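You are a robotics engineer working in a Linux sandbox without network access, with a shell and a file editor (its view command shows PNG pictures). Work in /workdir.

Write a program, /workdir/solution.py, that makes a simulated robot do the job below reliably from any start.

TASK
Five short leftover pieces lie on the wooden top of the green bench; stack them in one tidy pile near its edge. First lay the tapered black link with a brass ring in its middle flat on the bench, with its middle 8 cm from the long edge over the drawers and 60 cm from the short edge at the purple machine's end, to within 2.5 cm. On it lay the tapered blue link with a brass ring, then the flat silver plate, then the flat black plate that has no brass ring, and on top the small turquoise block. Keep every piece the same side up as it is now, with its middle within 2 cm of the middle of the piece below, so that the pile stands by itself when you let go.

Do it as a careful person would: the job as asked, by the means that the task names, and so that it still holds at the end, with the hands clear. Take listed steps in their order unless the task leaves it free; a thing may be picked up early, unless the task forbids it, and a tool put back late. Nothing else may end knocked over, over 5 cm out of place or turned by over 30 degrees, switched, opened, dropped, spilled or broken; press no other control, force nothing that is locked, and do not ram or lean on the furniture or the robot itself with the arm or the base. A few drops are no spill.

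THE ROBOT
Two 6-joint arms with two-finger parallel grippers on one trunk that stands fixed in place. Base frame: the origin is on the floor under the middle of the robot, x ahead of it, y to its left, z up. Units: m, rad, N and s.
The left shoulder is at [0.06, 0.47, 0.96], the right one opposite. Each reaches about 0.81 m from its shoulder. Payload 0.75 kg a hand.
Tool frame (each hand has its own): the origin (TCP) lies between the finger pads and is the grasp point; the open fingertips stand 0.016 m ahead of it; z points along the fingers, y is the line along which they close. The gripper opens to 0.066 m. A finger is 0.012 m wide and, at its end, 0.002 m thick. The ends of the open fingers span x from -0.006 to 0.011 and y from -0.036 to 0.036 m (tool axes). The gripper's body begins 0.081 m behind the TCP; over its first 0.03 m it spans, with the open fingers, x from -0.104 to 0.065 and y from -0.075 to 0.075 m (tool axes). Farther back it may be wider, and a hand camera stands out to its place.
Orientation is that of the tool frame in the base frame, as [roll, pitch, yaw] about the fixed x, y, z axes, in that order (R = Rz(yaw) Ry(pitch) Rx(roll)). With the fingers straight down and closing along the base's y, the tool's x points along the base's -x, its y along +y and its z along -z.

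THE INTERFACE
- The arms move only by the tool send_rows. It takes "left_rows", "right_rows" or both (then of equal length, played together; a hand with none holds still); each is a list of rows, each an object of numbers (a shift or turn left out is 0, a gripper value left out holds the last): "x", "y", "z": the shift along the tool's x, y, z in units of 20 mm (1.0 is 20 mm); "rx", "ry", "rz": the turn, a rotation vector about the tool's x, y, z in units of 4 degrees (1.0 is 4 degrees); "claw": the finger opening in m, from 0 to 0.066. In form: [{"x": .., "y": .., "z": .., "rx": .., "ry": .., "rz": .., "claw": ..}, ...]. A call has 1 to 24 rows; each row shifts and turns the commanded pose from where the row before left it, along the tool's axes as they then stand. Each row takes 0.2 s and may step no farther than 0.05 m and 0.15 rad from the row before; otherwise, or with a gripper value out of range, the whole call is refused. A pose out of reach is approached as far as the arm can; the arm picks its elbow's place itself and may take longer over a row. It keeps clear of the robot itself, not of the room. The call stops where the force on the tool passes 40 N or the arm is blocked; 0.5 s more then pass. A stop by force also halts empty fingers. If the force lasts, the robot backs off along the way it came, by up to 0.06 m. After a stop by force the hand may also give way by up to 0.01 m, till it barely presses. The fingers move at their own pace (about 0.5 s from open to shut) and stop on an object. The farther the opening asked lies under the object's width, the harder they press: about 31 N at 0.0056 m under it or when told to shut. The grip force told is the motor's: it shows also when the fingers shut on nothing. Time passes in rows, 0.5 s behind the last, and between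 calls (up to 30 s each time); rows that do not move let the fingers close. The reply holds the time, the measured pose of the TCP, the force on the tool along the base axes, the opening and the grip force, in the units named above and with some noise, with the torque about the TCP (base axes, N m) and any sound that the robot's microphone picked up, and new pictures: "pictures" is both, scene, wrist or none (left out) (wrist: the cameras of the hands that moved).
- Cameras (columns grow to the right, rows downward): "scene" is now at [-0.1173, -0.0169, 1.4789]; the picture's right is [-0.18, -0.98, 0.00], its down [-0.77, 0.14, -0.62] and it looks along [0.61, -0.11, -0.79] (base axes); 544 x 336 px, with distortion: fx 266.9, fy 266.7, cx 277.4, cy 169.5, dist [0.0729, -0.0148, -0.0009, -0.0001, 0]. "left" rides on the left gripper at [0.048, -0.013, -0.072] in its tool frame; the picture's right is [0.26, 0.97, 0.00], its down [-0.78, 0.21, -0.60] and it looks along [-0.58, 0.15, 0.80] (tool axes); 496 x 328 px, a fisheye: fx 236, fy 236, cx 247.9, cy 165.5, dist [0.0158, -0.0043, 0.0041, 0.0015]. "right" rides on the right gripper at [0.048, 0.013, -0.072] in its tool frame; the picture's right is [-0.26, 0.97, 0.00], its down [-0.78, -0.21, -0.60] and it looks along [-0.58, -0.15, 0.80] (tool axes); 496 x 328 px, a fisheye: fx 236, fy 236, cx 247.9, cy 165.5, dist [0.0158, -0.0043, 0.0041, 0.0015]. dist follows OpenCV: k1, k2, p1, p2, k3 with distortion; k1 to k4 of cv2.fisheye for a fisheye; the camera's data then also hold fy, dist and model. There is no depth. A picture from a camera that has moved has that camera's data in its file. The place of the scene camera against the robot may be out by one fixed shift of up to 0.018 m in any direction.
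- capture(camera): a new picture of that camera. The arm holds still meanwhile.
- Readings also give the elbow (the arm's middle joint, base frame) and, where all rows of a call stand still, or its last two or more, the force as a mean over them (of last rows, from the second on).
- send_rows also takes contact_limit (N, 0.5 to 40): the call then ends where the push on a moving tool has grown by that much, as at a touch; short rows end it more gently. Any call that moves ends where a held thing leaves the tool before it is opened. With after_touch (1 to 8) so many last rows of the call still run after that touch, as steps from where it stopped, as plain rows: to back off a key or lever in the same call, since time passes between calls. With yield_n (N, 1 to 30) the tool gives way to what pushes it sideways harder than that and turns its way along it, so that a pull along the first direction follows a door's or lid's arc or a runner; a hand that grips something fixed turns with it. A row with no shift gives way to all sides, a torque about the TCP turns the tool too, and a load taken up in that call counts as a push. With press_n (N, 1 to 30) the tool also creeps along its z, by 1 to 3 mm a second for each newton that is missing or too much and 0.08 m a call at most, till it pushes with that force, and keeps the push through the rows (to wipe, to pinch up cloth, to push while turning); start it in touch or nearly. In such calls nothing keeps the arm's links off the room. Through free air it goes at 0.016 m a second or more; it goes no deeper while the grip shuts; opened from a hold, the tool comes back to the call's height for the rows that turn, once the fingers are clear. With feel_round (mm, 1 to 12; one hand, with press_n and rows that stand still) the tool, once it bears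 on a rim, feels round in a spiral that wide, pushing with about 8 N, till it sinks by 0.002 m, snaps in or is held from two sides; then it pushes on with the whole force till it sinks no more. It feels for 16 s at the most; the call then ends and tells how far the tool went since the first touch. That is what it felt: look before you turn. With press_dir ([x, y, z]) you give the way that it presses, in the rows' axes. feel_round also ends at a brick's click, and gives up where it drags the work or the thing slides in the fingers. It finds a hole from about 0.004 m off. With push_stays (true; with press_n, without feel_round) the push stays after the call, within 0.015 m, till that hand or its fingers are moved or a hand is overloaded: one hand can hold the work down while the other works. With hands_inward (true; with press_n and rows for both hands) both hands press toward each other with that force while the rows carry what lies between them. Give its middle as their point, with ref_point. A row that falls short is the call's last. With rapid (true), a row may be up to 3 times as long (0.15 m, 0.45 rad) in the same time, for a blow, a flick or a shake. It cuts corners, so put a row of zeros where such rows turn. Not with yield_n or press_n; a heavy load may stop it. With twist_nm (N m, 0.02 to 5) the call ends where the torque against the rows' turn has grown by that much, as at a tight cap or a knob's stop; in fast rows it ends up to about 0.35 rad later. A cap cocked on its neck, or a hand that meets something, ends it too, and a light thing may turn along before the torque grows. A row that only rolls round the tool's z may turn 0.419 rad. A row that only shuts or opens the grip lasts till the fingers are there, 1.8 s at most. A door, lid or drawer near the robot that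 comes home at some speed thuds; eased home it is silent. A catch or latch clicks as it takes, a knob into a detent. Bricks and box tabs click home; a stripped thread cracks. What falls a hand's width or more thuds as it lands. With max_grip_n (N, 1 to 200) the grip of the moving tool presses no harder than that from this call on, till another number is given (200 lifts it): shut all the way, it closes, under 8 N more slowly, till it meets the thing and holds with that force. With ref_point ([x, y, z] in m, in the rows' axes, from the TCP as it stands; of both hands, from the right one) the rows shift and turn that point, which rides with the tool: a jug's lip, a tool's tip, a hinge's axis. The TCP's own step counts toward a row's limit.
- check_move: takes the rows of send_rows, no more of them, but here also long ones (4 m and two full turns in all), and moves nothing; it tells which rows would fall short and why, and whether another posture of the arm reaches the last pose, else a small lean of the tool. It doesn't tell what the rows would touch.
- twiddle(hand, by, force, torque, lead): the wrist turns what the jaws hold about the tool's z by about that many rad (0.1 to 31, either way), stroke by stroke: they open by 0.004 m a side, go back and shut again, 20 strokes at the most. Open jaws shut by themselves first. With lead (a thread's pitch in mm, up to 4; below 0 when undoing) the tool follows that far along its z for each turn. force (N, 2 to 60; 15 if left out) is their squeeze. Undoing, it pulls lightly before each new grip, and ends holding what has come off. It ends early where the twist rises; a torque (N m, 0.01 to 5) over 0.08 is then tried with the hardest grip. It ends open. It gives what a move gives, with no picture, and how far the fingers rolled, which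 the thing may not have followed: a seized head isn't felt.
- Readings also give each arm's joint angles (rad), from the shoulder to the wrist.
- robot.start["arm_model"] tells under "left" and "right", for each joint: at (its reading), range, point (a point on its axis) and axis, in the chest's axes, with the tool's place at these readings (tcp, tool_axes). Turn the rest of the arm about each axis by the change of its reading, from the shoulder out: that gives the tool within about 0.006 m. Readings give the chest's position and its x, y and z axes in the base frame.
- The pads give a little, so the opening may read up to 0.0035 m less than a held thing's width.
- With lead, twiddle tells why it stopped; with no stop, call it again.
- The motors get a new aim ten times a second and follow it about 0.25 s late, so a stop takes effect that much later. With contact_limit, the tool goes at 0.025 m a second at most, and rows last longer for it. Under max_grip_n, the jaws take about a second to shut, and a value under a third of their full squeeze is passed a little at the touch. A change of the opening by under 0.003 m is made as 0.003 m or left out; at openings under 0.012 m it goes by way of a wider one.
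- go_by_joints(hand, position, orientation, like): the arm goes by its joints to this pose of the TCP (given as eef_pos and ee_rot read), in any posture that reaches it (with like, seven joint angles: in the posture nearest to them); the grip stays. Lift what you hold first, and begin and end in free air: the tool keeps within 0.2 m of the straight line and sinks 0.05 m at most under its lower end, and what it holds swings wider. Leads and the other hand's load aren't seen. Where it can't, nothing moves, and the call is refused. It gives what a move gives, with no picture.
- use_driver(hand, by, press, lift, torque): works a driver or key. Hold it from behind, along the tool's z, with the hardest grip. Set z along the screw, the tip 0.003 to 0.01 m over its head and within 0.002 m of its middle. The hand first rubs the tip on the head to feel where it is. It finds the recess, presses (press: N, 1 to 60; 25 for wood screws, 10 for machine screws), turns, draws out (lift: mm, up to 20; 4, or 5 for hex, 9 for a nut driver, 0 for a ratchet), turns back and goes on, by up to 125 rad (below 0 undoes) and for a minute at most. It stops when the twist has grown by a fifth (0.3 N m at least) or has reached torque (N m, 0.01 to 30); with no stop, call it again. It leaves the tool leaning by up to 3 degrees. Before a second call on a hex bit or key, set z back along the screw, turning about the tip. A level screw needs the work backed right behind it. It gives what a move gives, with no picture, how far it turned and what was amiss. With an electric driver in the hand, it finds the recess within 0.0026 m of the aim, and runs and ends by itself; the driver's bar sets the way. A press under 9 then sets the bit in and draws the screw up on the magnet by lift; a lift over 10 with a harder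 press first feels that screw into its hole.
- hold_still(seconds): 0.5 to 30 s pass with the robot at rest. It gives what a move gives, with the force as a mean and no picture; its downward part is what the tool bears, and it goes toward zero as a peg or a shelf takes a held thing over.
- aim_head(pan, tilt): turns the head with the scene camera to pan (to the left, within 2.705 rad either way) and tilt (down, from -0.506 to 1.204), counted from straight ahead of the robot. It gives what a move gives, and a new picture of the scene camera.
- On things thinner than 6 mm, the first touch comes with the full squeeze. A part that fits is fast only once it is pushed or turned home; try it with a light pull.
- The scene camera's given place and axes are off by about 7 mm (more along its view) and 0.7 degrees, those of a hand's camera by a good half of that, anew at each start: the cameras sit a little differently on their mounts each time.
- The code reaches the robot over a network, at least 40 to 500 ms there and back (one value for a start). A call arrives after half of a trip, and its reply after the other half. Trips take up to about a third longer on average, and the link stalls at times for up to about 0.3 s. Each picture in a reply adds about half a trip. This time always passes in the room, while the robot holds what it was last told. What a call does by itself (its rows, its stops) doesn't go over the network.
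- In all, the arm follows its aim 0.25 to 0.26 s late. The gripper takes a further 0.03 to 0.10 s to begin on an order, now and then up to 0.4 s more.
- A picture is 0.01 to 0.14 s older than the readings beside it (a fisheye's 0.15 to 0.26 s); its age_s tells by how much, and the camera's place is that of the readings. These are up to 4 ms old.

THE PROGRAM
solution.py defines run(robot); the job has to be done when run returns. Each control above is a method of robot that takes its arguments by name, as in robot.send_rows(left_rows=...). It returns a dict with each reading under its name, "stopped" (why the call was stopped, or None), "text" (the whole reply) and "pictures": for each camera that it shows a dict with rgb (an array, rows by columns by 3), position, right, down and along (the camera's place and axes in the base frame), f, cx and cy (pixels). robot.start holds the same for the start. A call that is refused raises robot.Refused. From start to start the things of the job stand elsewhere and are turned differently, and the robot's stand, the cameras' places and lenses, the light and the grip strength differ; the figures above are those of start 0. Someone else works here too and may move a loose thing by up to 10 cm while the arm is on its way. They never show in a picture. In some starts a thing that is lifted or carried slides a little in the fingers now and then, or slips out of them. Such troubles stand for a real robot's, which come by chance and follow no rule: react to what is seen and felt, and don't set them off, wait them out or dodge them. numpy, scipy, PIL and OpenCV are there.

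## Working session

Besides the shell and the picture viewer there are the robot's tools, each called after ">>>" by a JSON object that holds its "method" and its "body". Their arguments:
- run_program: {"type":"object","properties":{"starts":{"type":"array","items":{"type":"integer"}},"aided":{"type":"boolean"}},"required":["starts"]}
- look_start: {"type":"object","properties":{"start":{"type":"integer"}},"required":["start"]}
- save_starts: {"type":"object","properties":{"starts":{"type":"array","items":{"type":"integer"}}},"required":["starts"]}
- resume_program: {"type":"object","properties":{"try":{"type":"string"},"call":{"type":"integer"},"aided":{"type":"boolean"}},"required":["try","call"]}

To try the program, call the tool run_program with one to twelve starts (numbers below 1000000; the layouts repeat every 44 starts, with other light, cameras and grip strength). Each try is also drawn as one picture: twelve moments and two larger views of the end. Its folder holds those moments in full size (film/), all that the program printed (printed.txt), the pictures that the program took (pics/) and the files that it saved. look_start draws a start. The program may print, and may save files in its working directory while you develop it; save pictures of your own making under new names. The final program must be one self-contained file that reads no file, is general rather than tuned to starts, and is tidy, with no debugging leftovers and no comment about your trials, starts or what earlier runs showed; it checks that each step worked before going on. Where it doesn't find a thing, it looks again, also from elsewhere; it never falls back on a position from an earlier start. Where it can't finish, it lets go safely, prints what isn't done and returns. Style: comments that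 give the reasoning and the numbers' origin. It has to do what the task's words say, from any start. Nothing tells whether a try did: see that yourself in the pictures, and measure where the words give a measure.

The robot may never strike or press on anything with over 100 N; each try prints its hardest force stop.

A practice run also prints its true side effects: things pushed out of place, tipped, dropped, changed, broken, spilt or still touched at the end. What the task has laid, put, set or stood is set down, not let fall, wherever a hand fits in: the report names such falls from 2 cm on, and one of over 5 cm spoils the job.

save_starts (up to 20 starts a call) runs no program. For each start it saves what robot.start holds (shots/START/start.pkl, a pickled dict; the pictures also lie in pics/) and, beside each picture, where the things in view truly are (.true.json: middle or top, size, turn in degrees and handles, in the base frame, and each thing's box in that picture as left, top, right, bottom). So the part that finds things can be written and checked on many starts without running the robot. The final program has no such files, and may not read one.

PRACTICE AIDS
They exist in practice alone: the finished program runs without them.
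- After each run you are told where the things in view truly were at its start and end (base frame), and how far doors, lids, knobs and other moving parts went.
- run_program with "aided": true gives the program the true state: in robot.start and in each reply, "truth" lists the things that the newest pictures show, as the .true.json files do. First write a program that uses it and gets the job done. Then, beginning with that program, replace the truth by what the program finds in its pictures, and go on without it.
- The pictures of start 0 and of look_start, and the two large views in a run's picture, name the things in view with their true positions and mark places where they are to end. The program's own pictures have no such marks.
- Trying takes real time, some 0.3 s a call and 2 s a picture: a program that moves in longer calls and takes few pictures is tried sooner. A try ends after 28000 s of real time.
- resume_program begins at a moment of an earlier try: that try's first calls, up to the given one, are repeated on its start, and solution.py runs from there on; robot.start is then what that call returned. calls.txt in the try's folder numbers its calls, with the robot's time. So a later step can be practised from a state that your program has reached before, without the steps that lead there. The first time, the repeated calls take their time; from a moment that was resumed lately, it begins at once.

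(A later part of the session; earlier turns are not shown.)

View /workdir/runs/026_start479/film.png

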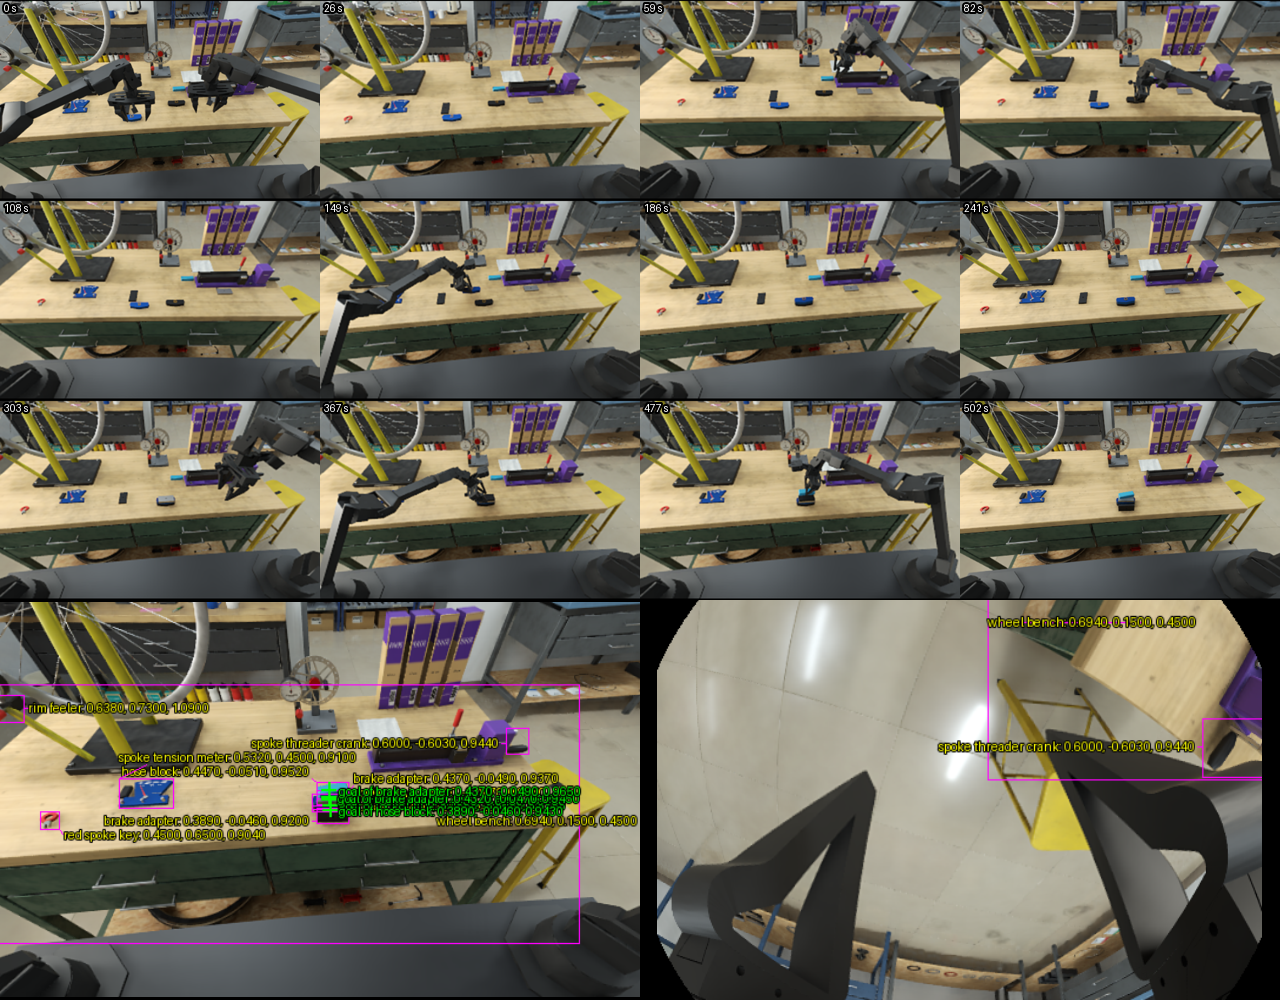

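```bash
cd /workdir; cat src/00_head.py src/10_geometry.py src/20_things.py src/70_job.py
```

```text
"""Stack five leftover pieces in one pile near the front edge of the green bench.

The head camera finds the bench and the pieces.  The arms' readings are several degrees off,
so each grip and each set-down is aimed with the hand's own camera, by fitting the known
shapes to the edges in its picture.  After every move the job looks again and works out what
is left to do, which also covers a piece that slipped or that somebody else moved.

All places are in the bench's frame: the origin is the top's corner between the long edge over
the drawers and the short edge at the purple machine; x runs into the bench, y along it, z up.
"""
import itertools
from collections import namedtuple
from contextlib import suppress
from functools import cached_property

import cv2
import numpy as np
from scipy.linalg import block_diag
from scipy.spatial import ConvexHull
from scipy.spatial.transform import Rotation

MM, DEG = 1e-3, np.pi / 180
UP = np.array([0.0, 0.0, 1.0])


# ---------------------------------------------------------------- geometry

def rot_y(angle):
    c, s = np.cos(angle), np.sin(angle)
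    return np.array([[c, 0, s], [0, 1, 0], [-s, 0, c]])


def rot_z(angle):
    c, s = np.cos(angle), np.sin(angle)
    return np.array([[c, -s, 0], [s, c, 0], [0, 0, 1]])


def wrap(angle, period=2 * np.pi):
    return (angle + period / 2) % period - period / 2


def ramp(value, zero, one):
    """Soft threshold: 0 at `zero`, 1 at `one`."""
    return np.clip((value - zero) / (one - zero), 0, 1)


class Pose:
    """Rigid transform; `a @ b` chains two of them and `a(points)` applies one."""

    def __init__(self, p=(0, 0, 0), R=None):
        self.p = np.array(p, float)
        self.R = np.eye(3) if R is None else R

    def __matmul__(self, other):
        return Pose(self(other.p), self.R @ other.R)

    def __call__(self, points):
        return np.asarray(points) @ self.R.T + self.p

    def inverse(self):
        return Pose(-self.p @ self.R, self.R.T)

    def shifted(self, by):
        return Pose(self.p + by, self.R)

    def nudged(self, by):
        """Shifted by by[:3] and turned about its own origin by by[3:], in the outer axes."""
        return Pose(self.p + by[:3], Rotation.from_rotvec(by[3:]).as_matrix() @ self.R)

    def minus(self, other):
        """The nudge that takes `other` to this pose."""
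        return np.r_[self.p - other.p, Rotation.from_matrix(self.R @ other.R.T).as_rotvec()]

    def apart(self, other):
        """Horizontal distance."""
        return np.linalg.norm((self.p - other.p)[:2])

    @property
    def yaw(self):
        return np.arctan2(self.R[1, 0], self.R[0, 0])


def flat(place, yaw):
    return Pose(place, rot_z(yaw))


class Solid:
    """Convex shape: its bounding planes, and points along its edges with the two faces there."""

    def __init__(self, corners_mm, step_mm=4.0):
        self.corners = np.array(corners_mm, float) * MM
        self.size = np.ptp(self.corners, axis=0)
        hull = ConvexHull(self.corners)
        self.planes = np.unique(hull.equations.round(6), axis=0)
        rows = []
        for i, j in ((i, j) for i, near in enumerate(hull.neighbors) for j in near if i < j):
            n1, n2 = hull.equations[[i, j], :3]
            if n1 @ n2 < 0.995:
                a, b = self.corners[np.intersect1d(hull.simplices[i], hull.simplices[j])]
                count = round(np.linalg.norm(b - a) / MM / step_mm)
                rows += [(a + (b - a) * (k + 0.5) / count, (b - a) / count, n1, n2)
                         for k in range(count)]
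        self.points, self.steps, self.face1, self.face2 = np.array(rows).transpose(1, 0, 2)

    def hides(self, eye, points):
        """Whether the solid lies between the eye and each point; its own skin doesn't count."""
        start = self.planes[:, :3] @ eye + self.planes[:, 3] + 0.3 * MM
        rate = (points - eye) @ self.planes[:, :3].T + 1e-12
        crossing = -start / rate
        enter = np.where(rate < 0, crossing, 0).max(-1)
        leave = np.where(rate > 0, crossing, 1).min(-1)
        return np.maximum(enter, 0) < np.minimum(leave, 1)

    def distance(self, points):
        """Distance of points outside the solid (a lower bound), negative inside."""
        return (points @ self.planes[:, :3].T + self.planes[:, 3]).max(-1)


def box(xs, ys, zs):
    return list(itertools.product(xs, ys, zs))


def prism(outline, zs):
    return [(x, y, z) for x, y in outline for z in zs]


def hidden(things, eye, points):
    """Which points are hidden from the eye by any of the (solid, pose) things."""
    result = np.zeros(points.shape[:-1], bool)
    for solid, pose in things:
        into = pose.inverse()
        result |= solid.hides(into(eye), into(points))
    return result


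# ---------------------------------------------------------------- shapes (mm, measured)

BENCH = Solid(box((0, 688), (0, 1600), (-40, 0)), 15)
BENCH_HEIGHT = 0.9

# What is bolted to the bench, boxed so that the hands keep off it.
FIXTURES = [(Solid(box(*span), 10), Pose()) for span in (
    ((210, 310), (70, 470), (0, 20)),        # purple machine: foot,
    ((232, 288), (150, 462), (0, 68)),       # rail,
    ((212, 305), (190, 240), (0, 75)),       # clamp,
    ((215, 305), (20, 150), (0, 125)),       # head with crank,
    ((275, 305), (205, 235), (0, 150)),      # lever
    ((435, 555), (548, 692), (0, 16)),       # rotor gauge: foot,
    ((402, 470), (662, 688), (82, 108)),     # feeler,
    ((412, 450), (658, 732), (135, 205)),    # dial,
    ((440, 490), (540, 720), (0, 260)),      # disc
    ((272, 555), (1020, 1342), (0, 18)),     # wheel stand: foot,
    ((280, 540), (1140, 1430), (0, 500)),    # posts
    ((560, 688), (70, 370), (0, 320)),       # boxes of spokes
)]
FIXTURES.append((Solid([(x, 1180 + 325 * np.cos(angle), 420 + 325 * np.sin(angle))      # wheel
                        for x in (395, 435) for angle in np.arange(16) * np.pi / 8], 10), Pose()))

# A piece's frame lies in its underside, under its middle, with x along its length.
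LINK_OUTLINE = np.array([(-45, -18), (45, -18), (50, -4), (45, 10), (0, 18), (-45, 10), (-50, -4)])
LINK, LINK_TURNED = Solid(prism(LINK_OUTLINE, (0, 16))), Solid(prism(-LINK_OUTLINE, (0, 16)))
TURNED = {LINK: LINK_TURNED, LINK_TURNED: LINK}     # only a link differs end for end
PLATE = Solid(box((-40, 40), (-20, 20), (0, 10)))
BLOCK = Solid(box((-39, 39), (-15, 15), (3, 17)) + box((-36, 36), (-12, 12), (0, 20)))

# The pile from the bottom up, and where the task wants its middle.
ORDER = [("black link", LINK, "black"), ("blue link", LINK, "blue"),
         ("silver plate", PLATE, "silver"), ("black plate", PLATE, "black"),
         ("turquoise block", BLOCK, "turquoise")]
GOAL = flat((0.08, 0.60, 0), 90 * DEG)
WORK_AREA, WORK_RADIUS = flat((0.2, 0.7, 0), 0), 0.6        # all of the bench that an arm reaches

# A finger in the tool's axes, with y counted outward from its tip's inner face.
BLADE = prism([(-5, 0), (5, 0), (-5, 2), (5, 2)], [16]) + box([15], (6, 27), [-38]) \
    + box([-31], (8, 27), [-54])
KNUCKLE = box((-31, 25), (6, 28), (-44, -58)) + box((-31, 15), (6, 28), (-36, -90))
FINGERS = {side: [Solid(np.array(part) * [1, side, 1]) for part in (BLADE, KNUCKLE)]
           for side in (1, -1)}
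TIP_AHEAD, TIP_HALF_WIDTH, WIDE_OPEN = 16 * MM, 5 * MM, 66 * MM
BODY = [Solid(box(*span), 10) for span in (
    ((-33, 33), (-75, 75), (-81, -104)),     # the fingers' rail
    ((-38, 38), (-38, 38), (-104, -240)),    # motor and wrist
    ((-108, -33), (-25, 25), (-90, -137)),   # the housing on its bracket
    ((33, 65), (-26, 26), (-68, -98)),       # the hand's camera
)]


def fingers(opening):
    """Blade and knuckle of one finger, then of the other, as (solid, pose in the tool)."""
    return [(solid, Pose((0, side * opening / 2, 0)))
            for side in FINGERS for solid in FINGERS[side]]


# ---------------------------------------------------------------- the job

class Job:
    def __init__(self, robot):
        self.world = World(robot)
        self.arms = [Arm(robot, side) for side in ("left", "right")]

    def prepare(self):
        for arm in self.arms:
            arm.park(rise=0.05)
            arm.calibrate()
        views = self.world.find_bench()
        for arm in self.arms:
            arm.stand = self.world.stand(self.world.head.state)
        self.survey(views)

    def survey(self, views=()):
        """Find all pieces with the head; look for missing ones from over the bench, by hand."""
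        self.world.survey(views)
        for along in (0.6, 0.85, 0.35, 0.73, 0.48):       # the fingers hide a part of each view
            if not self.world.missing():
                return
            # From 18 cm up the hand's camera takes in 25 cm each way, and sees behind the pile.
            hand = Pose((0.1, along, 0.18), FINGERS_DOWN)
            arm = min(self.arms, key=lambda arm: (arm.stand @ Pose(arm.shoulder)).apart(hand))
            arm.grip(WIDE_OPEN)
            arm.reach_out(hand)
            view = self.picture(arm)
            self.world.review(view, arm.camera, set(), flat((0.17, along, 0), 0), 0.25)
            for piece in self.world.missing():
                if piece.body:
                    self.world.find_fallen(view, arm.camera, piece)
            arm.park(rise=0)

    def picture(self, arm):
        """A hand picture, with the held piece found in it and, like the fingers, ruled out."""
        view = arm.picture()
        view.cover(fingers(arm.opening), arm.mount)
        if arm.load:
            self.gauge_load(arm, view)
            view.cover([(arm.load.solid, arm.load.pose)], arm.mount)
        return view

    def look(self, arm, piece=None):
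        """Bring the hand's and the pieces' places up to date; insist on seeing the given piece."""
        view, camera = self.picture(arm), arm.camera
        doubled = camera.state, 4 * camera.cov
        if piece in self.world.track(view, camera) | {None}:
            return view
        # Something else in the picture may have misled the fit, or the hand is farther off.
        camera.state, camera.cov = doubled
        if self.world.track(view, camera, only=piece):
            return view
        camera.loosen(ARM_ERROR)
        piece.sure = False
        if not arm.load:
            self.world.find_fallen(view, arm.camera, piece)
        raise Setback(f"the {piece.name} isn't where it was")

    @staticmethod
    def gauge_load(arm, view):
        """Find how the piece sits in the fingers now: it may have slid or swung between them."""
        load, camera = arm.load, Body(None, arm.mount)
        load.loosen([4 * MM, 0.5 * MM, 3 * MM, 1 * DEG, 4 * DEG, 1 * DEG])
        fits = [EdgeFit(view, camera, [load], (8, 6, 4, 3, 2, 1.5))]
        if fits[0].support[load] < 0.7:
            fits += [EdgeFit(view, camera, [load], (12, 8, 6, 4, 3, 2, 1.5),
                             {load: load.state + (x * MM, 0, z * MM, 0, swing * DEG, 0)})
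                     for x, z, swing in box((-8, 0, 8), (0, 5), (-12, 0, 12))]
        fit = max(fits, key=lambda fit: fit.merit)
        if fit.support[load] > 0.4:
            fit.adopt()

    def approach(self, planner, grasp, height):
        """Bring the open fingers to this height over the grasp, looking on the way.

        The first look is from high enough for any error of the arm, the second from close by.
        """
        arm, piece = grasp.arm, planner.piece
        arm.grip(grasp.opening)
        arm.reach_out(planner.hover(grasp))
        self.look(arm, piece)
        if not np.isfinite(strain(arm, planner.grip_pose(grasp))):
            raise Setback(f"the {piece.name} is out of this grip's reach")
        arm.settle(backed(planner.grip_pose(grasp), height + 12 * MM), 4 * MM)
        self.look(arm, piece)
        arm.settle(backed(planner.grip_pose(grasp), height))

    def slide(self, planner, press, shift):
        """Draw the piece along the bench under the fingertips, which grip better than wood."""
        arm, piece = press.arm, planner.piece
        self.approach(planner, press, 10 * MM)
        arm.touch_down(planner.grip_pose(press))
        # Aiming 12 mm too low presses with about 10 N, and keeps some of it through any dip.
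        pressed = arm.hand().shifted(-12 * MM * UP)
        arm.follow([pressed.shifted(shift * share) for share in np.linspace(0, 1, 12)], learn=False)
        piece.lay(piece.pose.shifted(shift), doubt=12 * MM)
        # A grip that failed before, as in glare, is still in doubt a little further on.
        piece.attempts = [(other, hand.shifted(shift)) for other, hand in piece.attempts]
        arm.line(backed(arm.hand(), 0.05), step=7 * MM, learn=False)
        self.look(arm)

    def pick(self, planner, grasp):
        """Grip the piece and lift it; gives the grasp as it has turned out."""
        arm, piece = grasp.arm, planner.piece
        self.approach(planner, grasp, piece.solid.size[2] + 3 * MM)
        arm.line(planner.grip_pose(grasp), step=4 * MM)
        self.look(arm, piece)
        arm.settle(planner.grip_pose(grasp))
        miss = (piece.pose.inverse() @ arm.hand()).p - grasp.hold.p - grasp.aside
        if np.linalg.norm(miss[:2]) > 6 * MM or miss[2] > 0.3 * piece.solid.size[2]:
            raise Setback(f"the fingers didn't get round the {piece.name}")
        arm.grip(0.0)
        if arm.opening < piece.solid.size[1] - 10 * MM:
            raise Setback(f"the fingers missed the {piece.name}")
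        # The fingers centre the piece, and square it unless their opening tells otherwise.
        skew = grasp.skew if arm.opening > piece.solid.size[1] + 2 * MM else 0
        held = arm.hand().inverse() @ piece.pose @ flat((0, 0, 0), (grasp.skew - skew) * DEG)
        held.p[1] = 0
        arm.load = Body(piece.solid, held, [2 * MM] * 3 + [(10 if grasp.skew else 2) * DEG] * 3)
        piece.body, piece.under = None, None
        arm.line(arm.hand().shifted(CARRY * UP), step=6 * MM)
        return grasp._replace(skew=skew)

    @staticmethod
    def held(grasp):
        """The grasp with the hold as last seen, and the held piece's place."""
        arm = grasp.arm
        if not arm.holding:
            raise Setback("the piece has slipped out")
        load = arm.hand() @ arm.load.pose
        return grasp._replace(hold=arm.load.pose.inverse()), flat(load.p, load.yaw)

    def sight_pile(self, planner, grasp, view, place, under):
        """Carry the piece to beside the pile, till its top shows past the piece and the fingers."""
        def cost(aside):
            hand = aside.shifted(CARRY * UP) @ grasp.hold
            shown = len(contour(view, hand @ grasp.arm.mount, under.solid, under.pose)[0])
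            return strain(grasp.arm, hand) + 30 * (1 - shown / len(under.solid.points)) \
                + 20 * aside.apart(place) + 3 * planner.hazard(aside)

        asides = [place @ Pose((x * MM, y * MM, 0)) for x in (-60, -30, 0, 30, 60)
                  for y in (-55, -40, 0, 40, 55) if x or y]
        for _ in range(3):
            start = self.held(grasp)[1].shifted(-CARRY * UP)
            aside = cheapest([(cost(aside), aside) for aside in asides],
                             lambda aside: 0 if planner.route(grasp, start, aside) else np.inf)[1]
            self.carry(planner, grasp, aside)
            with suppress(Setback):
                self.look(grasp.arm, under)
                return aside
            asides = [other for other in asides if other.apart(aside) > 45 * MM]
        raise Setback(f"the {under.name} doesn't show on the pile")

    def carry(self, planner, grasp, place):
        """Take the held piece to the carrying height over a place."""
        grasp, start = self.held(grasp)
        hands = planner.safest_route(grasp, start.shifted(-CARRY * UP), place) if place else None
        if not hands:
            raise Setback(f"no clear way for the {planner.piece.name}")
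        grasp.arm.settle(hands[0], 6 * MM)
        grasp.arm.follow(hands[1:])

    def bring(self, grasp, place, height, within=1.5 * MM):
        """Settle the held piece at this height over a place nearby."""
        grasp.arm.settle(place.shifted(height * UP) @ self.held(grasp)[0].hold, within)

    def put(self, planner, grasp):
        """Carry the held piece to the next place on its way and set it down."""
        arm, piece = grasp.arm, planner.piece
        view = self.look(arm)
        grasp, start = self.held(grasp)
        place = planner.onward(grasp, start.shifted(-CARRY * UP))[1]
        if place and place.p[2] > MM:
            under = self.world.support_at(place.p)
            aside = self.sight_pile(planner, grasp, view, place, under)
            place = flat(under.top.p, place.yaw + wrap(under.pose.yaw - place.yaw, np.pi))
            # Gain the full height, then cross the pile's edge at the usual carrying pace.
            self.bring(grasp, aside, CARRY, 5 * MM)
            arm.line(place.shifted(CARRY * UP) @ self.held(grasp)[0].hold, step=25 * MM)
            self.picture(arm)
        else:
            self.carry(planner, grasp, place)
            self.look(arm)
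        # The piece may slide to the last, so check it as it stands, before letting go.
        for _ in range(3):
            self.bring(grasp, place, 12 * MM)
            arm.touch_down(place @ self.held(grasp)[0].hold)
            self.picture(arm)
            standing = self.held(grasp)[1]
            if standing.apart(place) < 5 * MM and abs(standing.p[2] - place.p[2]) < 9 * MM:
                break
            arm.line(arm.hand().shifted(20 * MM * UP), step=5 * MM)
        else:
            raise Setback(f"the {piece.name} doesn't come to rest at its place")
        self.release(arm, piece, grasp.opening)
        self.look(arm)

    def release(self, arm, piece, opening):
        """Open, note where the piece is left, and rise clear of it."""
        if arm.load:
            left = arm.hand() @ arm.load.pose
            # One that has slipped out lies up to 3 cm from where the hand has stopped.
            piece.lay(left, self.world.support_at(left.p), (5 if arm.holding else 25) * MM)
        arm.load = None
        arm.grip(opening)
        arm.line(backed(arm.hand(), 0.05), step=7 * MM)

    def move(self, piece, goal):
        """Take a piece to its goal or a step towards it; False if there is no way to.

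        A piece that the fingers can't get round, or that they keep missing, is first slid clear.
        """
        planner = Planner(self.world, self.arms, piece, goal)
        if goal and not planner.ends:
            return False
        grasp, shift = planner.choose(), None
        if not grasp or planner.cramped(grasp) or len(piece.failures()) % 3 == 2:
            grasp, shift = planner.slide() or (grasp, None)
        if not grasp:
            return False
        arm, attempt = grasp.arm, planner.grip_pose(grasp)
        piece.attempts.append((arm, attempt))
        try:
            if shift is None:
                grasp = self.pick(planner, grasp)
                self.put(planner, grasp)
                piece.attempts.pop()
            else:
                self.slide(planner, grasp, shift)
        except (Setback, arm.robot.Refused) as trouble:
            print("Setback:", trouble)
            self.recover(piece, grasp)
        arm.park()
        return True

    def recover(self, piece, grasp):
        """Leave the hand empty and over the things, with a held piece set down at a free place."""
        arm = grasp.arm
        with suppress(Setback):
            if arm.holding:
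                self.put(Planner(self.world, self.arms, piece, None), grasp)
                return
        with suppress(Setback):
            if arm.holding:
                arm.touch_down(arm.hand())
        carried = arm.load is not None
        self.release(arm, piece, grasp.opening)
        if carried:
            self.world.find_fallen(self.picture(arm), arm.camera, piece)

    def placed(self, level):
        """Whether the piece for this level of the pile lies there, with its middle and its ends."""
        piece, under = self.world.pieces[level], self.world.pieces[level - 1] if level else None
        if piece in self.world.missing() or piece.under is not under:
            return False
        place = under.pose if under else GOAL
        off = max(piece.pose.apart(place), 40 * MM * abs(wrap(piece.pose.yaw - place.yaw, np.pi)))
        # About half the task's tolerance leaves room for the cameras' errors.  A covered piece has
        # passed that test, and is known only by way of the top one, up to 1 cm off.
        return off < (22 if self.world.upon(piece) else 12) * MM

    def step(self):
        """Make the next move; False once the pile stands."""
        world = self.world
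        level = next((level for level in range(len(ORDER)) if not self.placed(level)), None)
        if level is None:
            return False
        piece = world.pieces[level]
        if piece in world.missing():
            raise Setback(f"the {piece.name} can't be found")
        goal = world.pieces[level - 1].top if level else GOAL
        if piece in world.uncovered() and self.move(piece, goal):
            return True
        # Something is in the way: put aside the loose piece nearest to this one or to the pile.
        distances = {other: min(other.pose.apart(piece.pose), other.pose.apart(goal))
                     for other in world.uncovered() if other in world.pieces[level + 1:]}
        for other in sorted(distances, key=distances.get):
            if distances[other] < 0.13 and self.move(other, None):      # a link and a finger long
                return True
        raise Setback(f"there is no way to bring the {piece.name} to the pile")


def run(robot):
    job = Job(robot)
    try:
        job.prepare()
        # Five moves do it, ten if each needs a stop; the rest is for setbacks.
        for _ in range(25):
            if not job.step():
                break
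            job.survey()
    except (Setback, robot.Refused) as trouble:
        print("Stopped:", trouble)
    undone = [piece.name + " (upside down)" * piece.flipped
              for level, piece in enumerate(job.world.pieces)
              if piece.flipped or not job.placed(level)]
    print("Not in place: " + ", ".join(undone) if undone else "The pile stands.")
```

```bash
cd /workdir; cat src/40_arm.py; cat runs/026_start479/calls.txt | cut -c1-110 | tail -75
```

```text
# ---------------------------------------------------------------- the arms

class Setback(Exception):
    """A step didn't go as meant; the job lets go, looks again and plans anew."""


FINGERS_DOWN = np.diag([-1.0, 1.0, -1.0])
JOINTS = np.arange(6)
# The ranges of the arm model less 0.04 rad, in this program's angles: waist (kept to the front),
# shoulder, elbow (0 is straight), forearm roll, wrist pitch, tool roll.
JOINT_MIN = np.array([-1.6, -1.56, 0.04, -3.01, 0.1, -3.01])
JOINT_MAX = np.array([1.6, 1.37, 2.86, 3.01, 2.15, 3.01])
STRAIGHTEST = 0.25      # elbow angle that leaves 5 mm of reach
# How far a joint's lag may stray from the typical one; one that falls further short is blocked.
LAG_SPREAD = np.array([[6, 15, 12, 8, 10, 10], [6, 10, 10, 8, 10, 10]]) * 1e-3
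# The readings' error acts like an offset of about 1.5 degrees in each joint, plus the centimetre
# by which the head camera misplaces the robot.  It drifts by so much for each rad gone.
ARM_ERROR = np.repeat([1.5 * DEG, 1.5 * DEG, 10 * MM], 3)
ARM_DRIFT = np.repeat([0.15 * DEG, 0.45 * DEG, 1 * MM], 3)


def typical_lag(joints):
    """How far the command has to lead each joint (rad) when it turns down and when it turns up.

    Friction and gravity add up when shoulder and elbow lift the hand, else they nearly cancel.
    """
    lifting = -26 - 32 * np.sin(joints[1])
    return np.array([[-3, lifting, -15, -3, -4, -3], [4, -3, 2, 3, 5, 4]]) * 1e-3


def leeway(joints):
    """How far the joints stay from the ends of their ranges."""
    return np.minimum(joints - JOINT_MIN, JOINT_MAX - joints).min()


class Arm:
    """One arm: its kinematics, where its hand truly is, and moves that allow for friction."""

    def __init__(self, robot, side):
        self.robot, self.side = robot, side
        model = robot.start["arm_model"][side]
        chain = np.array([*np.array(model["point"])[[1, 3, 5]], model["tcp"]])
        self.shoulder = chain[0] + robot.start["chest position"]
        self.upper, self.fore, self.wrist = np.linalg.norm(np.diff(chain, axis=0), axis=1)
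        self.stand = Pose()         # the robot's base in the bench's frame
        self.load = None            # the held piece, as a Body in the tool's frame
        self._read(robot.start)
        self.command, self.seen_at = self.joints, self.joints
        self.way = np.ones(6, int)              # 1 where a joint last turned up
        self.extra_lag = np.zeros((2, 6))       # learnt on the way, on top of the typical lag
        self.camera = Estimate(lambda state: self._hand_at(state) @ self.mount, ARM_ERROR)
        self.mount = self.forward(self.joints).inverse() @ View(robot.start["pictures"][side]).told
        # Parked, the hand is drawn in, high, and out of the head camera's way.
        outward = np.sign(self.shoulder[1])
        self.parked = self.inverse(Pose(self.shoulder + (0.17, 0.23 * outward, 0.17),
                                        rot_z(0.9 * outward) @ FINGERS_DOWN))

    @property
    def holding(self):
        return self.load is not None and self.opening > 15 * MM     # half the narrowest piece

    def forward(self, joints):
        """The tool's pose in the base frame."""
        upper = rot_z(joints[0]) @ rot_y(joints[1])
        fore = upper @ rot_y(joints[2])
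        tool = fore @ rot_z(joints[3]) @ rot_y(joints[4]) @ rot_z(joints[5])
        return Pose(self.shoulder + self.upper * upper[:, 2] + self.fore * fore[:, 2]
                    + self.wrist * tool[:, 2], tool)

    def inverse(self, tool, straightest=0.0):
        """Joints, elbow up, for a pose in the base frame; one too far out is drawn in level."""
        x, y, z = tool.p - self.wrist * tool.R[:, 2] - self.shoulder
        a, b = self.upper, self.fore
        cosine = min((x * x + y * y + z * z - a * a - b * b) / (2 * a * b), np.cos(straightest))
        elbow = np.arccos(cosine)
        shoulder = np.arccos(z / np.sqrt(a * a + b * b + 2 * a * b * cosine)) \
            - np.arctan2(b * np.sin(elbow), a + b * cosine)
        waist = np.arctan2(y, x)
        rest = (rot_z(waist) @ rot_y(shoulder + elbow)).T @ tool.R
        return np.array([waist, shoulder, elbow, np.arctan2(rest[1, 2], rest[0, 2]),
                         np.arccos(rest[2, 2]), np.arctan2(rest[2, 1], -rest[2, 0])])

    def _hand_at(self, error, joints=None):
        joints = self.joints if joints is None else joints
        return (self.stand @ self.forward(joints + error[:6])).shifted(error[6:])

    def hand(self, joints=None):
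        """Where the tool truly is, now or at these readings."""
        return self._hand_at(self.camera.state, joints)

    def joints_for(self, hand):
        """The readings at which the tool truly has this pose, or comes near it."""
        error = self.camera.state
        joints = self.inverse(self.stand.inverse() @ hand.shifted(-error[6:]),
                              STRAIGHTEST + max(error[2], 0))
        return np.clip(joints - error[:6], JOINT_MIN, JOINT_MAX)

    def reachable(self, hand):
        return self.hand(self.joints_for(hand))

    def _read(self, reply):
        turn = Rotation.from_euler("xyz", reply[self.side + "_ee_rot"]).as_matrix()
        self.joints = self.inverse(Pose(reply[self.side + "_eef_pos"], turn))
        self.opening = reply[self.side + "_opening"]
        self.reply = reply

    def _send(self, commands, claw=None, **options):
        """Command the joints through these angles, in rows well inside the robot's limits.

        False after a false stop: with the elbow under 1 rad, friction alone can read as 40 N.
        """
        rows, pose = [], self.forward(self.command)
        for start, end in zip([self.command] + commands, commands):
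            step = self.forward(end).minus(pose)
            count = 1 + int(max(np.linalg.norm(step[:3]) / 0.04, np.linalg.norm(step[3:]) / 0.13))
            for joints in np.linspace(start, end, count + 1)[1:]:
                last, pose = pose, self.forward(joints)
                shift, turn = pose.minus(last).reshape(2, 3) @ last.R
                rows.append(dict(zip(("x", "y", "z", "rx", "ry", "rz"),
                                     [*shift / (20 * MM), *turn / (4 * DEG)])))
        if claw is not None:
            rows[0]["claw"] = claw
        for first in range(0, len(rows), 24):
            self._read(self.robot.send_rows(**{self.side + "_rows": rows[first:first + 24]},
                                            **options))
            if stopped := self.reply["stopped"]:
                self._pin(self.joints)
                if "force on the tool" in stopped and self.joints[2] < 1:
                    return False
                raise Setback(stopped)
        self.command = commands[-1]
        return True

    def _pin(self, command):
        """Set the command outright: the errors of relative rows add up, and a stop shifts it."""
        self.command, tool = command, self.forward(command)
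        with suppress(self.robot.Refused):
            self._read(self.robot.go_by_joints(
                hand=self.side, position=list(tool.p), like=self.reply[self.side + "_joint angles"],
                orientation=list(Rotation.from_matrix(tool.R).as_euler("xyz"))))

    def _rest(self, rows, **options):
        for _ in range(3):
            if self._send([self.command] * rows, **options):
                return
        raise Setback(f"the {self.side} hand is pressed against something")

    def _led(self, joints):
        """The command that brings each joint there, turning the way that it last did."""
        return joints + (typical_lag(joints) + self.extra_lag)[self.way, JOINTS]

    def _drive(self, path, learn=True, stalls=0):
        """Take the joints along a path; after a false stop go on, unless they keep stalling."""
        start = held = self.joints
        command, moved, commands = self.command, np.zeros(6, bool), []
        for joints in path:
            turning = np.abs(joints - held) > 1.5e-3
            self.way = np.where(turning, joints > held, self.way)
            held = np.where(turning, joints, held)
            command = np.where(turning, self._led(joints), command)
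            moved |= turning
            commands.append(command)
        if not self._send(commands):
            stalls += np.abs(self.joints - start).max() < 0.02
            if stalls > 2:
                raise Setback(f"the {self.side} hand is held up")
            rest = path[np.linalg.norm(path - self.joints, axis=1).argmin() + 1:]
            if len(rest):
                self._drive(rest, False, stalls)
        elif learn:
            short = moved * np.clip(held - self.joints, -0.02, 0.02)
            self.extra_lag[self.way, JOINTS] += 0.7 * short
            self.extra_lag = np.clip(self.extra_lag, -LAG_SPREAD, LAG_SPREAD)

    def follow(self, hands, learn=True):
        """Go through these true poses of the tool, one each 0.2 s."""
        path = np.array([self.joints_for(hand) for hand in hands])
        if np.abs(np.diff([self.joints, *path], axis=0)).max() > 1:
            raise Setback(f"the {self.side} wrist would have to flip")
        self._drive(path, learn)

    def line(self, hand, step=15 * MM, learn=True):
        start = self.hand()
        change = hand.minus(start)
        count = 1 + int(max(np.linalg.norm(change[:3]) / step, np.linalg.norm(change[3:]) / 0.08))
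        self.follow([start.nudged(change * share) for share in np.linspace(0, 1, count + 1)[1:]],
                    learn)

    def settle(self, hand, within=1.5 * MM):
        """Go to a pose, or as near as the arm reaches, and work off what friction leaves."""
        hand = self.reachable(hand)
        for _ in range(6):
            self.line(hand, step=8 * MM)
            miss = np.linalg.norm(self.hand().p - hand.p)
            if miss < within:
                return
        if miss > within + 5 * MM:
            raise Setback(f"the {self.side} hand is held up")

    def touch_down(self, hand):
        """Go down to a pose and on till the hand stops following; then take the push off.

        The force readings are mostly friction, but the arm is soft (about 1 N a millimetre),
        so a step of 4 mm that it doesn't follow tells a touch, and presses only lightly.
        """
        self.line(hand.shifted(-2 * MM * UP), step=4 * MM, learn=False)
        aim = self.joints_for(hand.shifted(-2 * MM * UP))
        for depth in np.arange(6, 100, 4) * MM:
            before, last = self.hand().p[2], aim
            aim = self.joints_for(hand.shifted(-depth * UP))
            self._send([self.command + aim - last])
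            if before - self.hand().p[2] < 1.2 * MM and self.hand().p[2] > hand.p[2] - depth + MM:
                break
        self._send([self._led(self.joints)])

    def swing(self, joints):
        """Go by the joints, through free air."""
        change = np.abs(joints - self.joints)
        count = 1 + int(max(change.sum() / 0.14, change[:3].sum() / 0.08))
        self._drive(np.linspace(self.joints, joints, count + 1)[1:])

    def _drawn_in(self, joints):
        """The same waist and rolls with the arm folded as when parked."""
        return np.where([0, 1, 1, 0, 1, 0], self.parked, joints)

    def reach_out(self, hand):
        """From the parked pose to a pose over the bench: turn first, so as to pass the wheel."""
        above = self.joints_for(hand.shifted(0.07 * UP))
        self.swing(self._drawn_in(above))
        self.swing(above)
        self.line(hand, step=25 * MM)

    def park(self, rise=0.08):
        self.line(self.hand().shifted(rise * UP), step=25 * MM)
        self.swing(self._drawn_in(self.joints))
        self.swing(self.parked)
        self._pin(self.command)
        self.extra_lag = np.zeros((2, 6))

    def grip(self, opening):
        self._rest(3, claw=opening)

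    def picture(self):
        """A picture after two still rows, since it is up to 0.26 s older than the readings."""
        self._rest(2, pictures="wrist")
        self.camera.loosen((np.linalg.norm(self.joints - self.seen_at) + 0.15) * ARM_DRIFT)
        self.seen_at = self.joints
        return View(self.reply["pictures"][self.side])

    def calibrate(self):
        """Find how the camera sits on the hand (up to 15 mm off) from the fingers in its picture.

        The fit only pulls in from some 5 mm away, so it starts from a grid of 6 mm.
        """
        self.grip(WIDE_OPEN)
        starts = np.array(box(range(-12, 13, 6), range(-12, 13, 6), range(-9, 10, 6))) * MM
        for roll in (0.5, -1.0, 0.5):       # after a miss, to put something else behind the fingers
            view, parts = self.picture(), fingers(self.opening)
            blades = [Body(*part) for part in parts[::2]]
            camera = Body(None, self.mount, [5 * MM] * 3 + [0.3 * DEG] * 3)
            fit = max((EdgeFit(view, camera, blades, (15, 10, 6, 4, 3, 2, 2),
                               {camera: np.r_[start, 0, 0, 0]}, parts[1::2]) for start in starts),
                      key=lambda fit: fit.merit)
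            if min(fit.support.values()) > 0.5:
                self.mount = fit.pose(camera)
                return
            self.swing(self.joints + (0, 0, 0, 0, 0, roll))
        raise Setback(f"the {self.side} hand's camera doesn't make out its fingers")


185 360.7 s send_rows
186 361.8 s send_rows
187 363.2 s send_rows
188 364.0 s send_rows
189 364.8 s send_rows
190 365.8 s send_rows
191 367.2 s send_rows
192 369.9 s send_rows
193 370.9 s send_rows
194 373.1 s send_rows
195 377.9 s send_rows
196 382.9 s send_rows
197 383.8 s go_by_joints
198 384.8 s aim_head
199 389.7 s send_rows
200 394.5 s send_rows
201 398.9 s send_rows
202 400.3 s send_rows
203 401.3 s send_rows
204 404.3 s send_rows
205 405.3 s send_rows
206 406.7 s send_rows
207 408.1 s send_rows
208 408.9 s send_rows
209 409.8 s send_rows
210 412.8 s send_rows
211 415.4 s send_rows
212 416.4 s send_rows
213 418.2 s send_rows
214 422.2 s send_rows
215 427.4 s send_rows
216 428.3 s go_by_joints
217 429.4 s aim_head
218 436.0 s send_rows
219 440.4 s send_rows
220 445.8 s send_rows
221 446.8 s send_rows
222 448.2 s send_rows
223 449.2 s send_rows
224 452.5 s send_rows
225 453.5 s send_rows
226 454.8 s send_rows
227 455.6 s send_rows
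228 456.4 s send_rows
229 457.2 s send_rows
230 459.2 s send_rows
231 460.2 s send_rows
232 461.3 s send_rows
233 462.1 s send_rows
234 462.9 s send_rows
235 463.7 s send_rows
236 464.5 s send_rows
237 465.3 s send_rows
238 466.7 s send_rows
239 468.6 s send_rows
240 469.6 s send_rows
241 471.8 s send_rows
242 474.0 s send_rows
243 475.0 s send_rows
244 476.0 s send_rows
245 477.2 s send_rows
246 478.2 s send_rows
247 479.3 s send_rows
248 480.7 s send_rows
249 481.5 s send_rows
250 482.3 s send_rows
251 483.3 s send_rows
252 485.2 s send_rows
253 487.6 s send_rows
254 488.6 s send_rows
255 490.2 s send_rows
256 495.6 s send_rows
257 500.4 s send_rows
258 501.3 s go_by_joints
259 502.4 s aim_head
```

```bash
cd /workdir; cat src/50_world.py
```

```text
# ---------------------------------------------------------------- what lies where

# Blur and glare shift all of a body's edges alike, so together they are worth only a few points.
EDGE_WORTH = 8

Sight = namedtuple("Sight", "pose doubt need")


class Piece:
    def __init__(self, name, solid, colour):
        self.name, self.solid, self.colour = name, solid, colour
        self.body = None        # where it lies; None till it is found and while it is held
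        self.under = None       # the piece that it lies on
        self.sure = False       # whether it has been seen there
        self.flipped = False    # whether it was seen to have landed upside down
        self.attempts = []      # the failed ones, as (arm, tool pose)

    @property
    def pose(self):
        return self.body.pose

    @property
    def top(self):
        """The pose of a piece lying squarely on this one."""
        return self.pose.shifted(UP * self.solid.size[2])

    def lay(self, pose, under=None, doubt=3 * MM):
        """Take it to lie flat at this place; the doubt holds for its middle and its ends."""
        place = (*pose.p[:2], under.top.p[2] if under else 0.0)
        sigma = doubt, doubt, 0.5 * MM if under else 1e-6, 1e-6, 1e-6, doubt / 0.05
        self.body = Body(self.solid, flat(place, pose.yaw), sigma)
        self.under, self.sure = under, False

    def failures(self):
        """The failed attempts on it where it lies now."""
        return [(arm, hand) for arm, hand in self.attempts if hand.apart(self.pose) < 25 * MM]

    def yaws(self):
        """Its yaw, and for a link, whose taper tells its two ends apart, the opposite one."""
        return self.pose.yaw + np.array((0, np.pi) if self.solid in TURNED else (0,))

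    def trial(self, pose, doubt):
        """A copy of its Body with so much more doubt, and the copy's state at a pose nearby."""
        turn = wrap(pose.yaw - self.pose.yaw)
        body = Body(TURNED[self.solid] if abs(turn) > np.pi / 2 else self.solid, self.pose)
        body.cov = self.body.cov
        body.loosen([doubt] * 2 + [1e-6] * 3 + [doubt / 0.05])
        return body, np.r_[pose.p - self.pose.p, 0, 0, wrap(turn, np.pi)]


class World:
    """The bench and the things on it, as the cameras tell them."""

    def __init__(self, robot):
        self.robot = robot
        self.pieces = [Piece(*entry) for entry in ORDER]
        self.clutter = []       # other loose things, as (solid, pose)
        self.guess, self.told = Pose(), Pose()
        # The head camera's error on its mount, then the error of the robot's guessed stand.
        self.head = Estimate(
            lambda state: self.stand(state) @ self.told @ Pose().nudged(state[:6]),
            [9 * MM] * 3 + [0.7 * DEG] * 3 + [30 * MM] * 2 + [3 * DEG])

    def stand(self, state):
        """The robot's base in the bench's frame."""
        return self.guess.nudged(np.r_[state[6:8], 0, 0, 0, state[8]])

    def lying(self):
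        return [piece for piece in self.pieces if piece.body]

    def upon(self, piece):
        return next((other for other in self.lying() if other.under is piece), None)

    def uncovered(self):
        return [piece for piece in self.lying() if not self.upon(piece)]

    def covered(self):
        return [piece for piece in self.lying() if self.upon(piece)]

    def missing(self):
        return [piece for piece in self.pieces if not piece.sure and not self.upon(piece)]

    def obstacles(self, but=None):
        return FIXTURES + self.clutter + [(piece.solid, piece.pose)
                                          for piece in self.lying() if piece is not but]

    def support_at(self, place):
        """The uncovered piece, if any, on which something with its middle there would rest."""
        for piece in self.uncovered():
            level = np.array([*place[:2], piece.pose.p[2] + 5 * MM])
            if piece.solid.distance(piece.pose.inverse()(level)) < 0:
                return piece
        return None

    def head_view(self, pan, tilt=0.8):
        return View(self.robot.aim_head(pan=pan, tilt=tilt)["pictures"]["scene"])

    def _aim(self, view):
        self.told = view.told
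        self.head.loosen([0.5 * MM] * 3 + [0.05 * DEG] * 3 + [0.5 * MM] * 2 + [0.05 * DEG])

    def find_bench(self):
        """Fit the bench's outline in three pictures, which between them show both its ends.

        Its known size corrects the head camera's height and tilt, on which the 60 cm hang.
        """
        for tilt in (0.8, 0.7, 0.9):
            views = [self.head_view(pan, tilt) for pan in (-0.5, 0.55, 0.0)]
            # Any bench whose corner is within reach of the right arm, squarely or not.
            self.guess = match(views[0], views[0].told, views[0].likeness["wood"], BENCH,
                               Pose((0.3, -0.6, BENCH_HEIGHT)), 0.45,
                               np.arange(-15, 16, 1.5) * DEG, 10 * MM).pose.inverse()
            bench, support = Body(BENCH, Pose()), {}
            unsure = self.head.state, self.head.cov
            # Each round weighs all three pictures anew, so that none can lead the others astray.
            for reach in (12, 12, 10, 8, 6, 4, 3, 2, 2):
                starts = {self.head: self.head.state}
                self.head.state, self.head.cov = unsure
                for view in views:
                    self._aim(view)
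                    fit = EdgeFit(view, self.head, [bench], [reach], starts, FIXTURES)
                    fit.adopt()
                    support[view] = fit.support[bench]
            if min(support.values()) > 0.5:
                return views[::-1]
            self.head.state, self.head.cov = unsure
        raise Setback("the bench's edges can't be made out")

    def track(self, view, camera, only=None):
        """Refine the camera and the uncovered pieces near their known places; gives those seen.

        With `only`, all else in the picture is left aside, even the bench.
        """
        eye, slope = camera.pose, camera.slope(camera.state)
        spread = slope @ camera.cov @ slope.T
        screens, found = FIXTURES + [(piece.solid, piece.pose) for piece in self.covered()], {}
        for piece in [only] if only else self.uncovered():
            sight = piece.pose.p - eye.p
            distance = np.linalg.norm(sight)
            # From afar and flatter than 22 degrees a piece is only a sliver.
            if -sight[2] < 0.37 * distance - 0.02 or not view.pixels(eye.inverse()(
                    piece.pose(piece.solid.corners)))[1].any():
                continue
            # A camera's error moves the piece along the bench by more, the flatter the sight.
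            lever = np.c_[np.eye(3), np.cross(np.eye(3), sight).T]
            shift = (np.eye(3) - np.outer(sight, UP) / sight[2]) @ lever
            doubt = np.sqrt(np.trace(shift @ spread @ shift.T) + np.trace(piece.body.cov[:2, :2]))
            # Glare can turn black to grey, so on bare wood anything else counts half.
            image = view.likeness[piece.colour]
            image = image if piece.under else (image + view.likeness["any"]) / 2
            radius, cell = min(2.5 * doubt + 0.01, 0.06), max(MM, distance / 400)
            guesses = [match(view, eye, image, piece.solid, piece.pose, radius,
                             yaw + np.arange(-12, 13, 4) * DEG, cell, self.obstacles(but=piece))
                       for yaw in piece.yaws()]
            if guesses := [each for each in guesses if each.contrast > 0.3 and each.shown > 0.25]:
                guesses += [guesses[0]._replace(pose=flat(piece.pose.p, yaw))
                            for yaw in piece.yaws()]
                # A hand's camera is easily led astray, and needs no piece but the one it is after.
                least = 0.55 if only or camera is self.head else 0.7
                found[piece] = self._sight(view, camera, piece, guesses, least)
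        return self._fit(view, camera, found, screens, bench=not only)

    def _sight(self, view, camera, piece, guesses, least):
        """The guess that the edges bear out best, were the piece free to have moved by 1 cm.

        Gives that guess's pose, how far the piece may be off the map, and the share of its edges
        that a fit must meet: nearly as many as here, `least` at least, and more if it is faint.
        """
        def weigh(pose, contrast):
            body, start = piece.trial(pose, 10 * MM)
            fit = EdgeFit(view, camera, [body], (5, 4, 3, 2, 1.5), {body: start},
                          self.obstacles(but=piece))
            # The head camera stands firm, so there a clear shift is the piece's and not its own.
            moved = camera is self.head and fit.pose(body).apart(piece.pose) > 6 * MM
            need = max(fit.support[body] - 0.2, least, 1.15 - contrast)
            # On a par, a link keeps its way round.
            return (fit.merit - 2 * (body.solid is not piece.solid), contrast,
                    Sight(pose, (10 if moved else 1.5) * MM, need))

        trials = [weigh(guess.pose, guess.contrast) for guess in guesses]
        _, contrast, best = max(trials, key=lambda trial: trial[0])
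        # Seen end on, its foot or the piece under it can pass for its top, shifted lengthwise.
        trials += [weigh(best.pose @ Pose((x * MM, 0, 0)), contrast) for x in (-12, -6, 6, 12)]
        return max(trials, key=lambda trial: trial[0])[2]

    @staticmethod
    def _fit(view, camera, found, screens, bench=True):
        """Fit the sighted pieces and the bench together; gives the pieces that are borne out."""
        while True:
            bodies, starts = {}, {}
            for piece, sight in found.items():
                bodies[piece], start = piece.trial(sight.pose, sight.doubt)
                starts[bodies[piece]] = start
            # The pieces first pull the camera near enough for the bench's edge to be found.
            rough = EdgeFit(view, camera, list(bodies.values()), (5, 4, 3), starts, screens)
            starts = {part: rough.state[slot] for part, slot in rough.slots.items()}
            # They then keep to a short reach, lest they take a neighbour's edges for their own.
            reaches = [[min(reach, 2.5)] * len(bodies) + [reach] * bench
                       for reach in (8, 5, 3, 2, 1.5)]
            fit = EdgeFit(view, camera, [*bodies.values()] + [Body(BENCH, Pose())] * bench, reaches,
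                          starts, screens, EDGE_WORTH)
            proof = {piece: fit.support[body] - found[piece].need for piece, body in bodies.items()}
            # A fit that needs the camera 6 sigma from its place has taken one edge for another.
            if fit.camera_strain < 36 and min(proof.values(), default=1) > 0:
                break
            if not found:
                return set()
            del found[min(proof, key=proof.get)]
        fit.adopt()
        for piece, body in bodies.items():
            # A small change is the map's own error, so what is hidden under the piece shares it.
            change, below = (body.pose.p - piece.pose.p) * (1, 1, 0), piece.under
            while below and piece.sure and np.linalg.norm(change) < 6 * MM:
                below.body.state = below.body.state + np.r_[change, 0, 0, 0]
                below = below.under
            piece.body, piece.solid, piece.sure = body, body.solid, True
        return set(found)

    def search(self, view, camera, piece, around, radius):
        """Look for a piece on the bare bench; gives a copy of it that lies there, or None."""
        # In the pile, its own place stays ruled out: from above it would pass for one behind.
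        but = None if piece.under or self.upon(piece) else piece
        screens = self.obstacles(but)
        avoid = [other.pose.p for other in self.lying() if other is not but]
        image, copy = view.likeness[piece.colour], Piece(piece.name, piece.solid, piece.colour)
        for _ in range(3):
            # The silhouette changes with the place, so match coarsely, then again on the spot.
            copy.lay(match(view, camera.pose, image, copy.solid, around, radius,
                           np.arange(0, 180, 10) * DEG, 2.5 * MM, screens, avoid).pose)
            best = match(view, camera.pose, image, copy.solid, copy.pose, 10 * MM,
                         np.add.outer(copy.yaws(), np.arange(-9, 10, 3) * DEG).flat, 1.5 * MM,
                         screens, avoid)
            copy.lay(best.pose, doubt=10 * MM)
            # Contrast and edges add up to over 1.6 for a piece, under 1.5 for a rag or a tool.
            sight = Sight(best.pose, 0, 1.55 - best.contrast)
            if best.contrast > 0.5 and best.shown > 0.7 \
                    and shows_brass(view, camera.pose, copy.top) == (copy.solid in TURNED) \
                    and self._fit(view, camera, {copy: sight}, screens):
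                return copy
            avoid.append(best.pose.p)
        return None

    def find_fallen(self, view, camera, piece):
        """Look from close by for a piece that may have landed on another or propped against it."""
        twins = [other.pose.p for other in self.uncovered()
                 if other is not piece and other.colour == piece.colour]
        # Its apparent size tells its height; the fit then tries it tilted in every way.
        best = max((match(view, camera.pose, view.likeness[piece.colour], piece.solid,
                          flat((*piece.pose.p[:2], height), 0), 0.08, np.arange(0, 180, 10) * DEG,
                          2 * MM, FIXTURES, twins) for height in np.arange(0, 60, 8) * MM),
                   key=lambda found: found.contrast * found.shown)
        eye, fits = Body(None, camera.pose), {}
        for solid, tilt in itertools.product({piece.solid, TURNED.get(piece.solid, piece.solid)},
                                             box((-25, 0, 25), (-30, -12, 0, 12, 30), [0])):
            body = Body(solid, best.pose, [10 * MM] * 3 + [20 * DEG] * 3)
            fits[body] = EdgeFit(view, eye, [body], (15, 10, 6, 4, 3, 2, 1.5),
                                 {body: np.r_[0, 0, 0, best.pose.R @ tilt * DEG]})
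        body = max(fits, key=lambda body: fits[body].merit)
        pose, solid = fits[body].pose(body), body.solid
        ring = shows_brass(view, camera.pose, pose @ Pose(UP * solid.size[2]))
        # Where less than about half of it shows, its edges fit at any height.
        if best.contrast * best.shown < 0.4 or fits[body].support[body] < 0.7 \
                or (ring and solid not in TURNED):
            return
        piece.solid, piece.body = solid, None
        piece.lay(pose, self.support_at(pose.p), doubt=5 * MM)
        # Propped on the thinnest piece, its middle is 5 mm over the bench.
        if not piece.under and pose.p[2] > 4 * MM:
            piece.body = Body(solid, pose, [4 * MM] * 3 + [4 * DEG] * 3)
        piece.sure = True
        if best.shown > 0.9:        # else a link's ring, which is on its top, may only be hidden
            piece.flipped = solid in TURNED and not ring

    def review(self, view, camera, seen, around, radius):
        """Track the pieces in a picture, search it for the others, and add to those seen."""
        # Tracking is lenient, so it alone doesn't settle the place of a piece that is in doubt.
        doubted = self.missing()
        seen |= self.track(view, camera)
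        for piece in [piece for piece in self.pieces if piece not in seen or piece in doubted]:
            above, below = self.upon(piece), piece.under
            # A covered piece can only have been knocked out of the pile, and not far.
            area = (flat(piece.pose.p * (1, 1, 0), 0), 0.15) if above else (around, radius)
            if found := self.search(view, camera, piece, *area):
                piece.body, piece.solid = found.body, found.solid
                piece.under, piece.sure = None, True
                seen.add(piece)
                while above:
                    above.lay(above.pose, below, doubt=8 * MM)
                    seen.discard(above)
                    above, below = self.upon(above), above

    def find_clutter(self, view):
        """Box the dark or blue patches that are neither piece nor fixture, as 25 mm high."""
        cell, eye, like = 4 * MM, self.head.pose, view.likeness
        known = FIXTURES + [(piece.solid, piece.pose) for piece in self.lying()]
        grid, values, shows = top_view(view, eye, like["any"] - like["silver"],
                                       WORK_AREA.p + 3 * MM * UP, WORK_RADIUS, cell, known)
        # Blur and shadows reach 25 mm beyond the things that are known.
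        shows = cv2.erode(shows.astype(np.uint8), np.ones((13, 13), np.uint8))
        patches = shows * (values > 0.5) * (grid[..., 0] > 0.01) * (grid[..., 0] < 0.4)
        patches = cv2.morphologyEx(patches, cv2.MORPH_OPEN, np.ones((4, 4), np.uint8))
        self.clutter = []
        for outline in cv2.findContours(patches, cv2.RETR_EXTERNAL, cv2.CHAIN_APPROX_NONE)[0]:
            places = grid[outline[:, 0, 1], outline[:, 0, 0], :2] / MM
            corners = cv2.boxPoints(cv2.minAreaRect(places.astype(np.float32)))
            self.clutter.append((Solid(prism(corners, (0, 25)), 8), Pose()))

    def survey(self, views=()):
        """Bring the map up to date with the head camera, turning it for what it doesn't see."""
        goal = self.stand(self.head.state).inverse()(GOAL.p)
        ahead = np.arctan2(goal[1] - self.told.p[1], goal[0] - self.told.p[0] + 0.1)
        turned = (self.head_view(ahead + pan, tilt)
                  for pan, tilt in ((0, 0.8), (-0.35, 0.9), (0.35, 0.7)))
        seen, first = set(), None
        for view in itertools.chain(views, turned):
            first = first or view
            self._aim(view)
            self.review(view, self.head, seen, WORK_AREA, WORK_RADIUS)
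            if all(piece in seen or self.upon(piece) for piece in self.pieces):
                # Only now is it safe to take all else for clutter.
                self._aim(first)
                self.find_clutter(first)
                return
```

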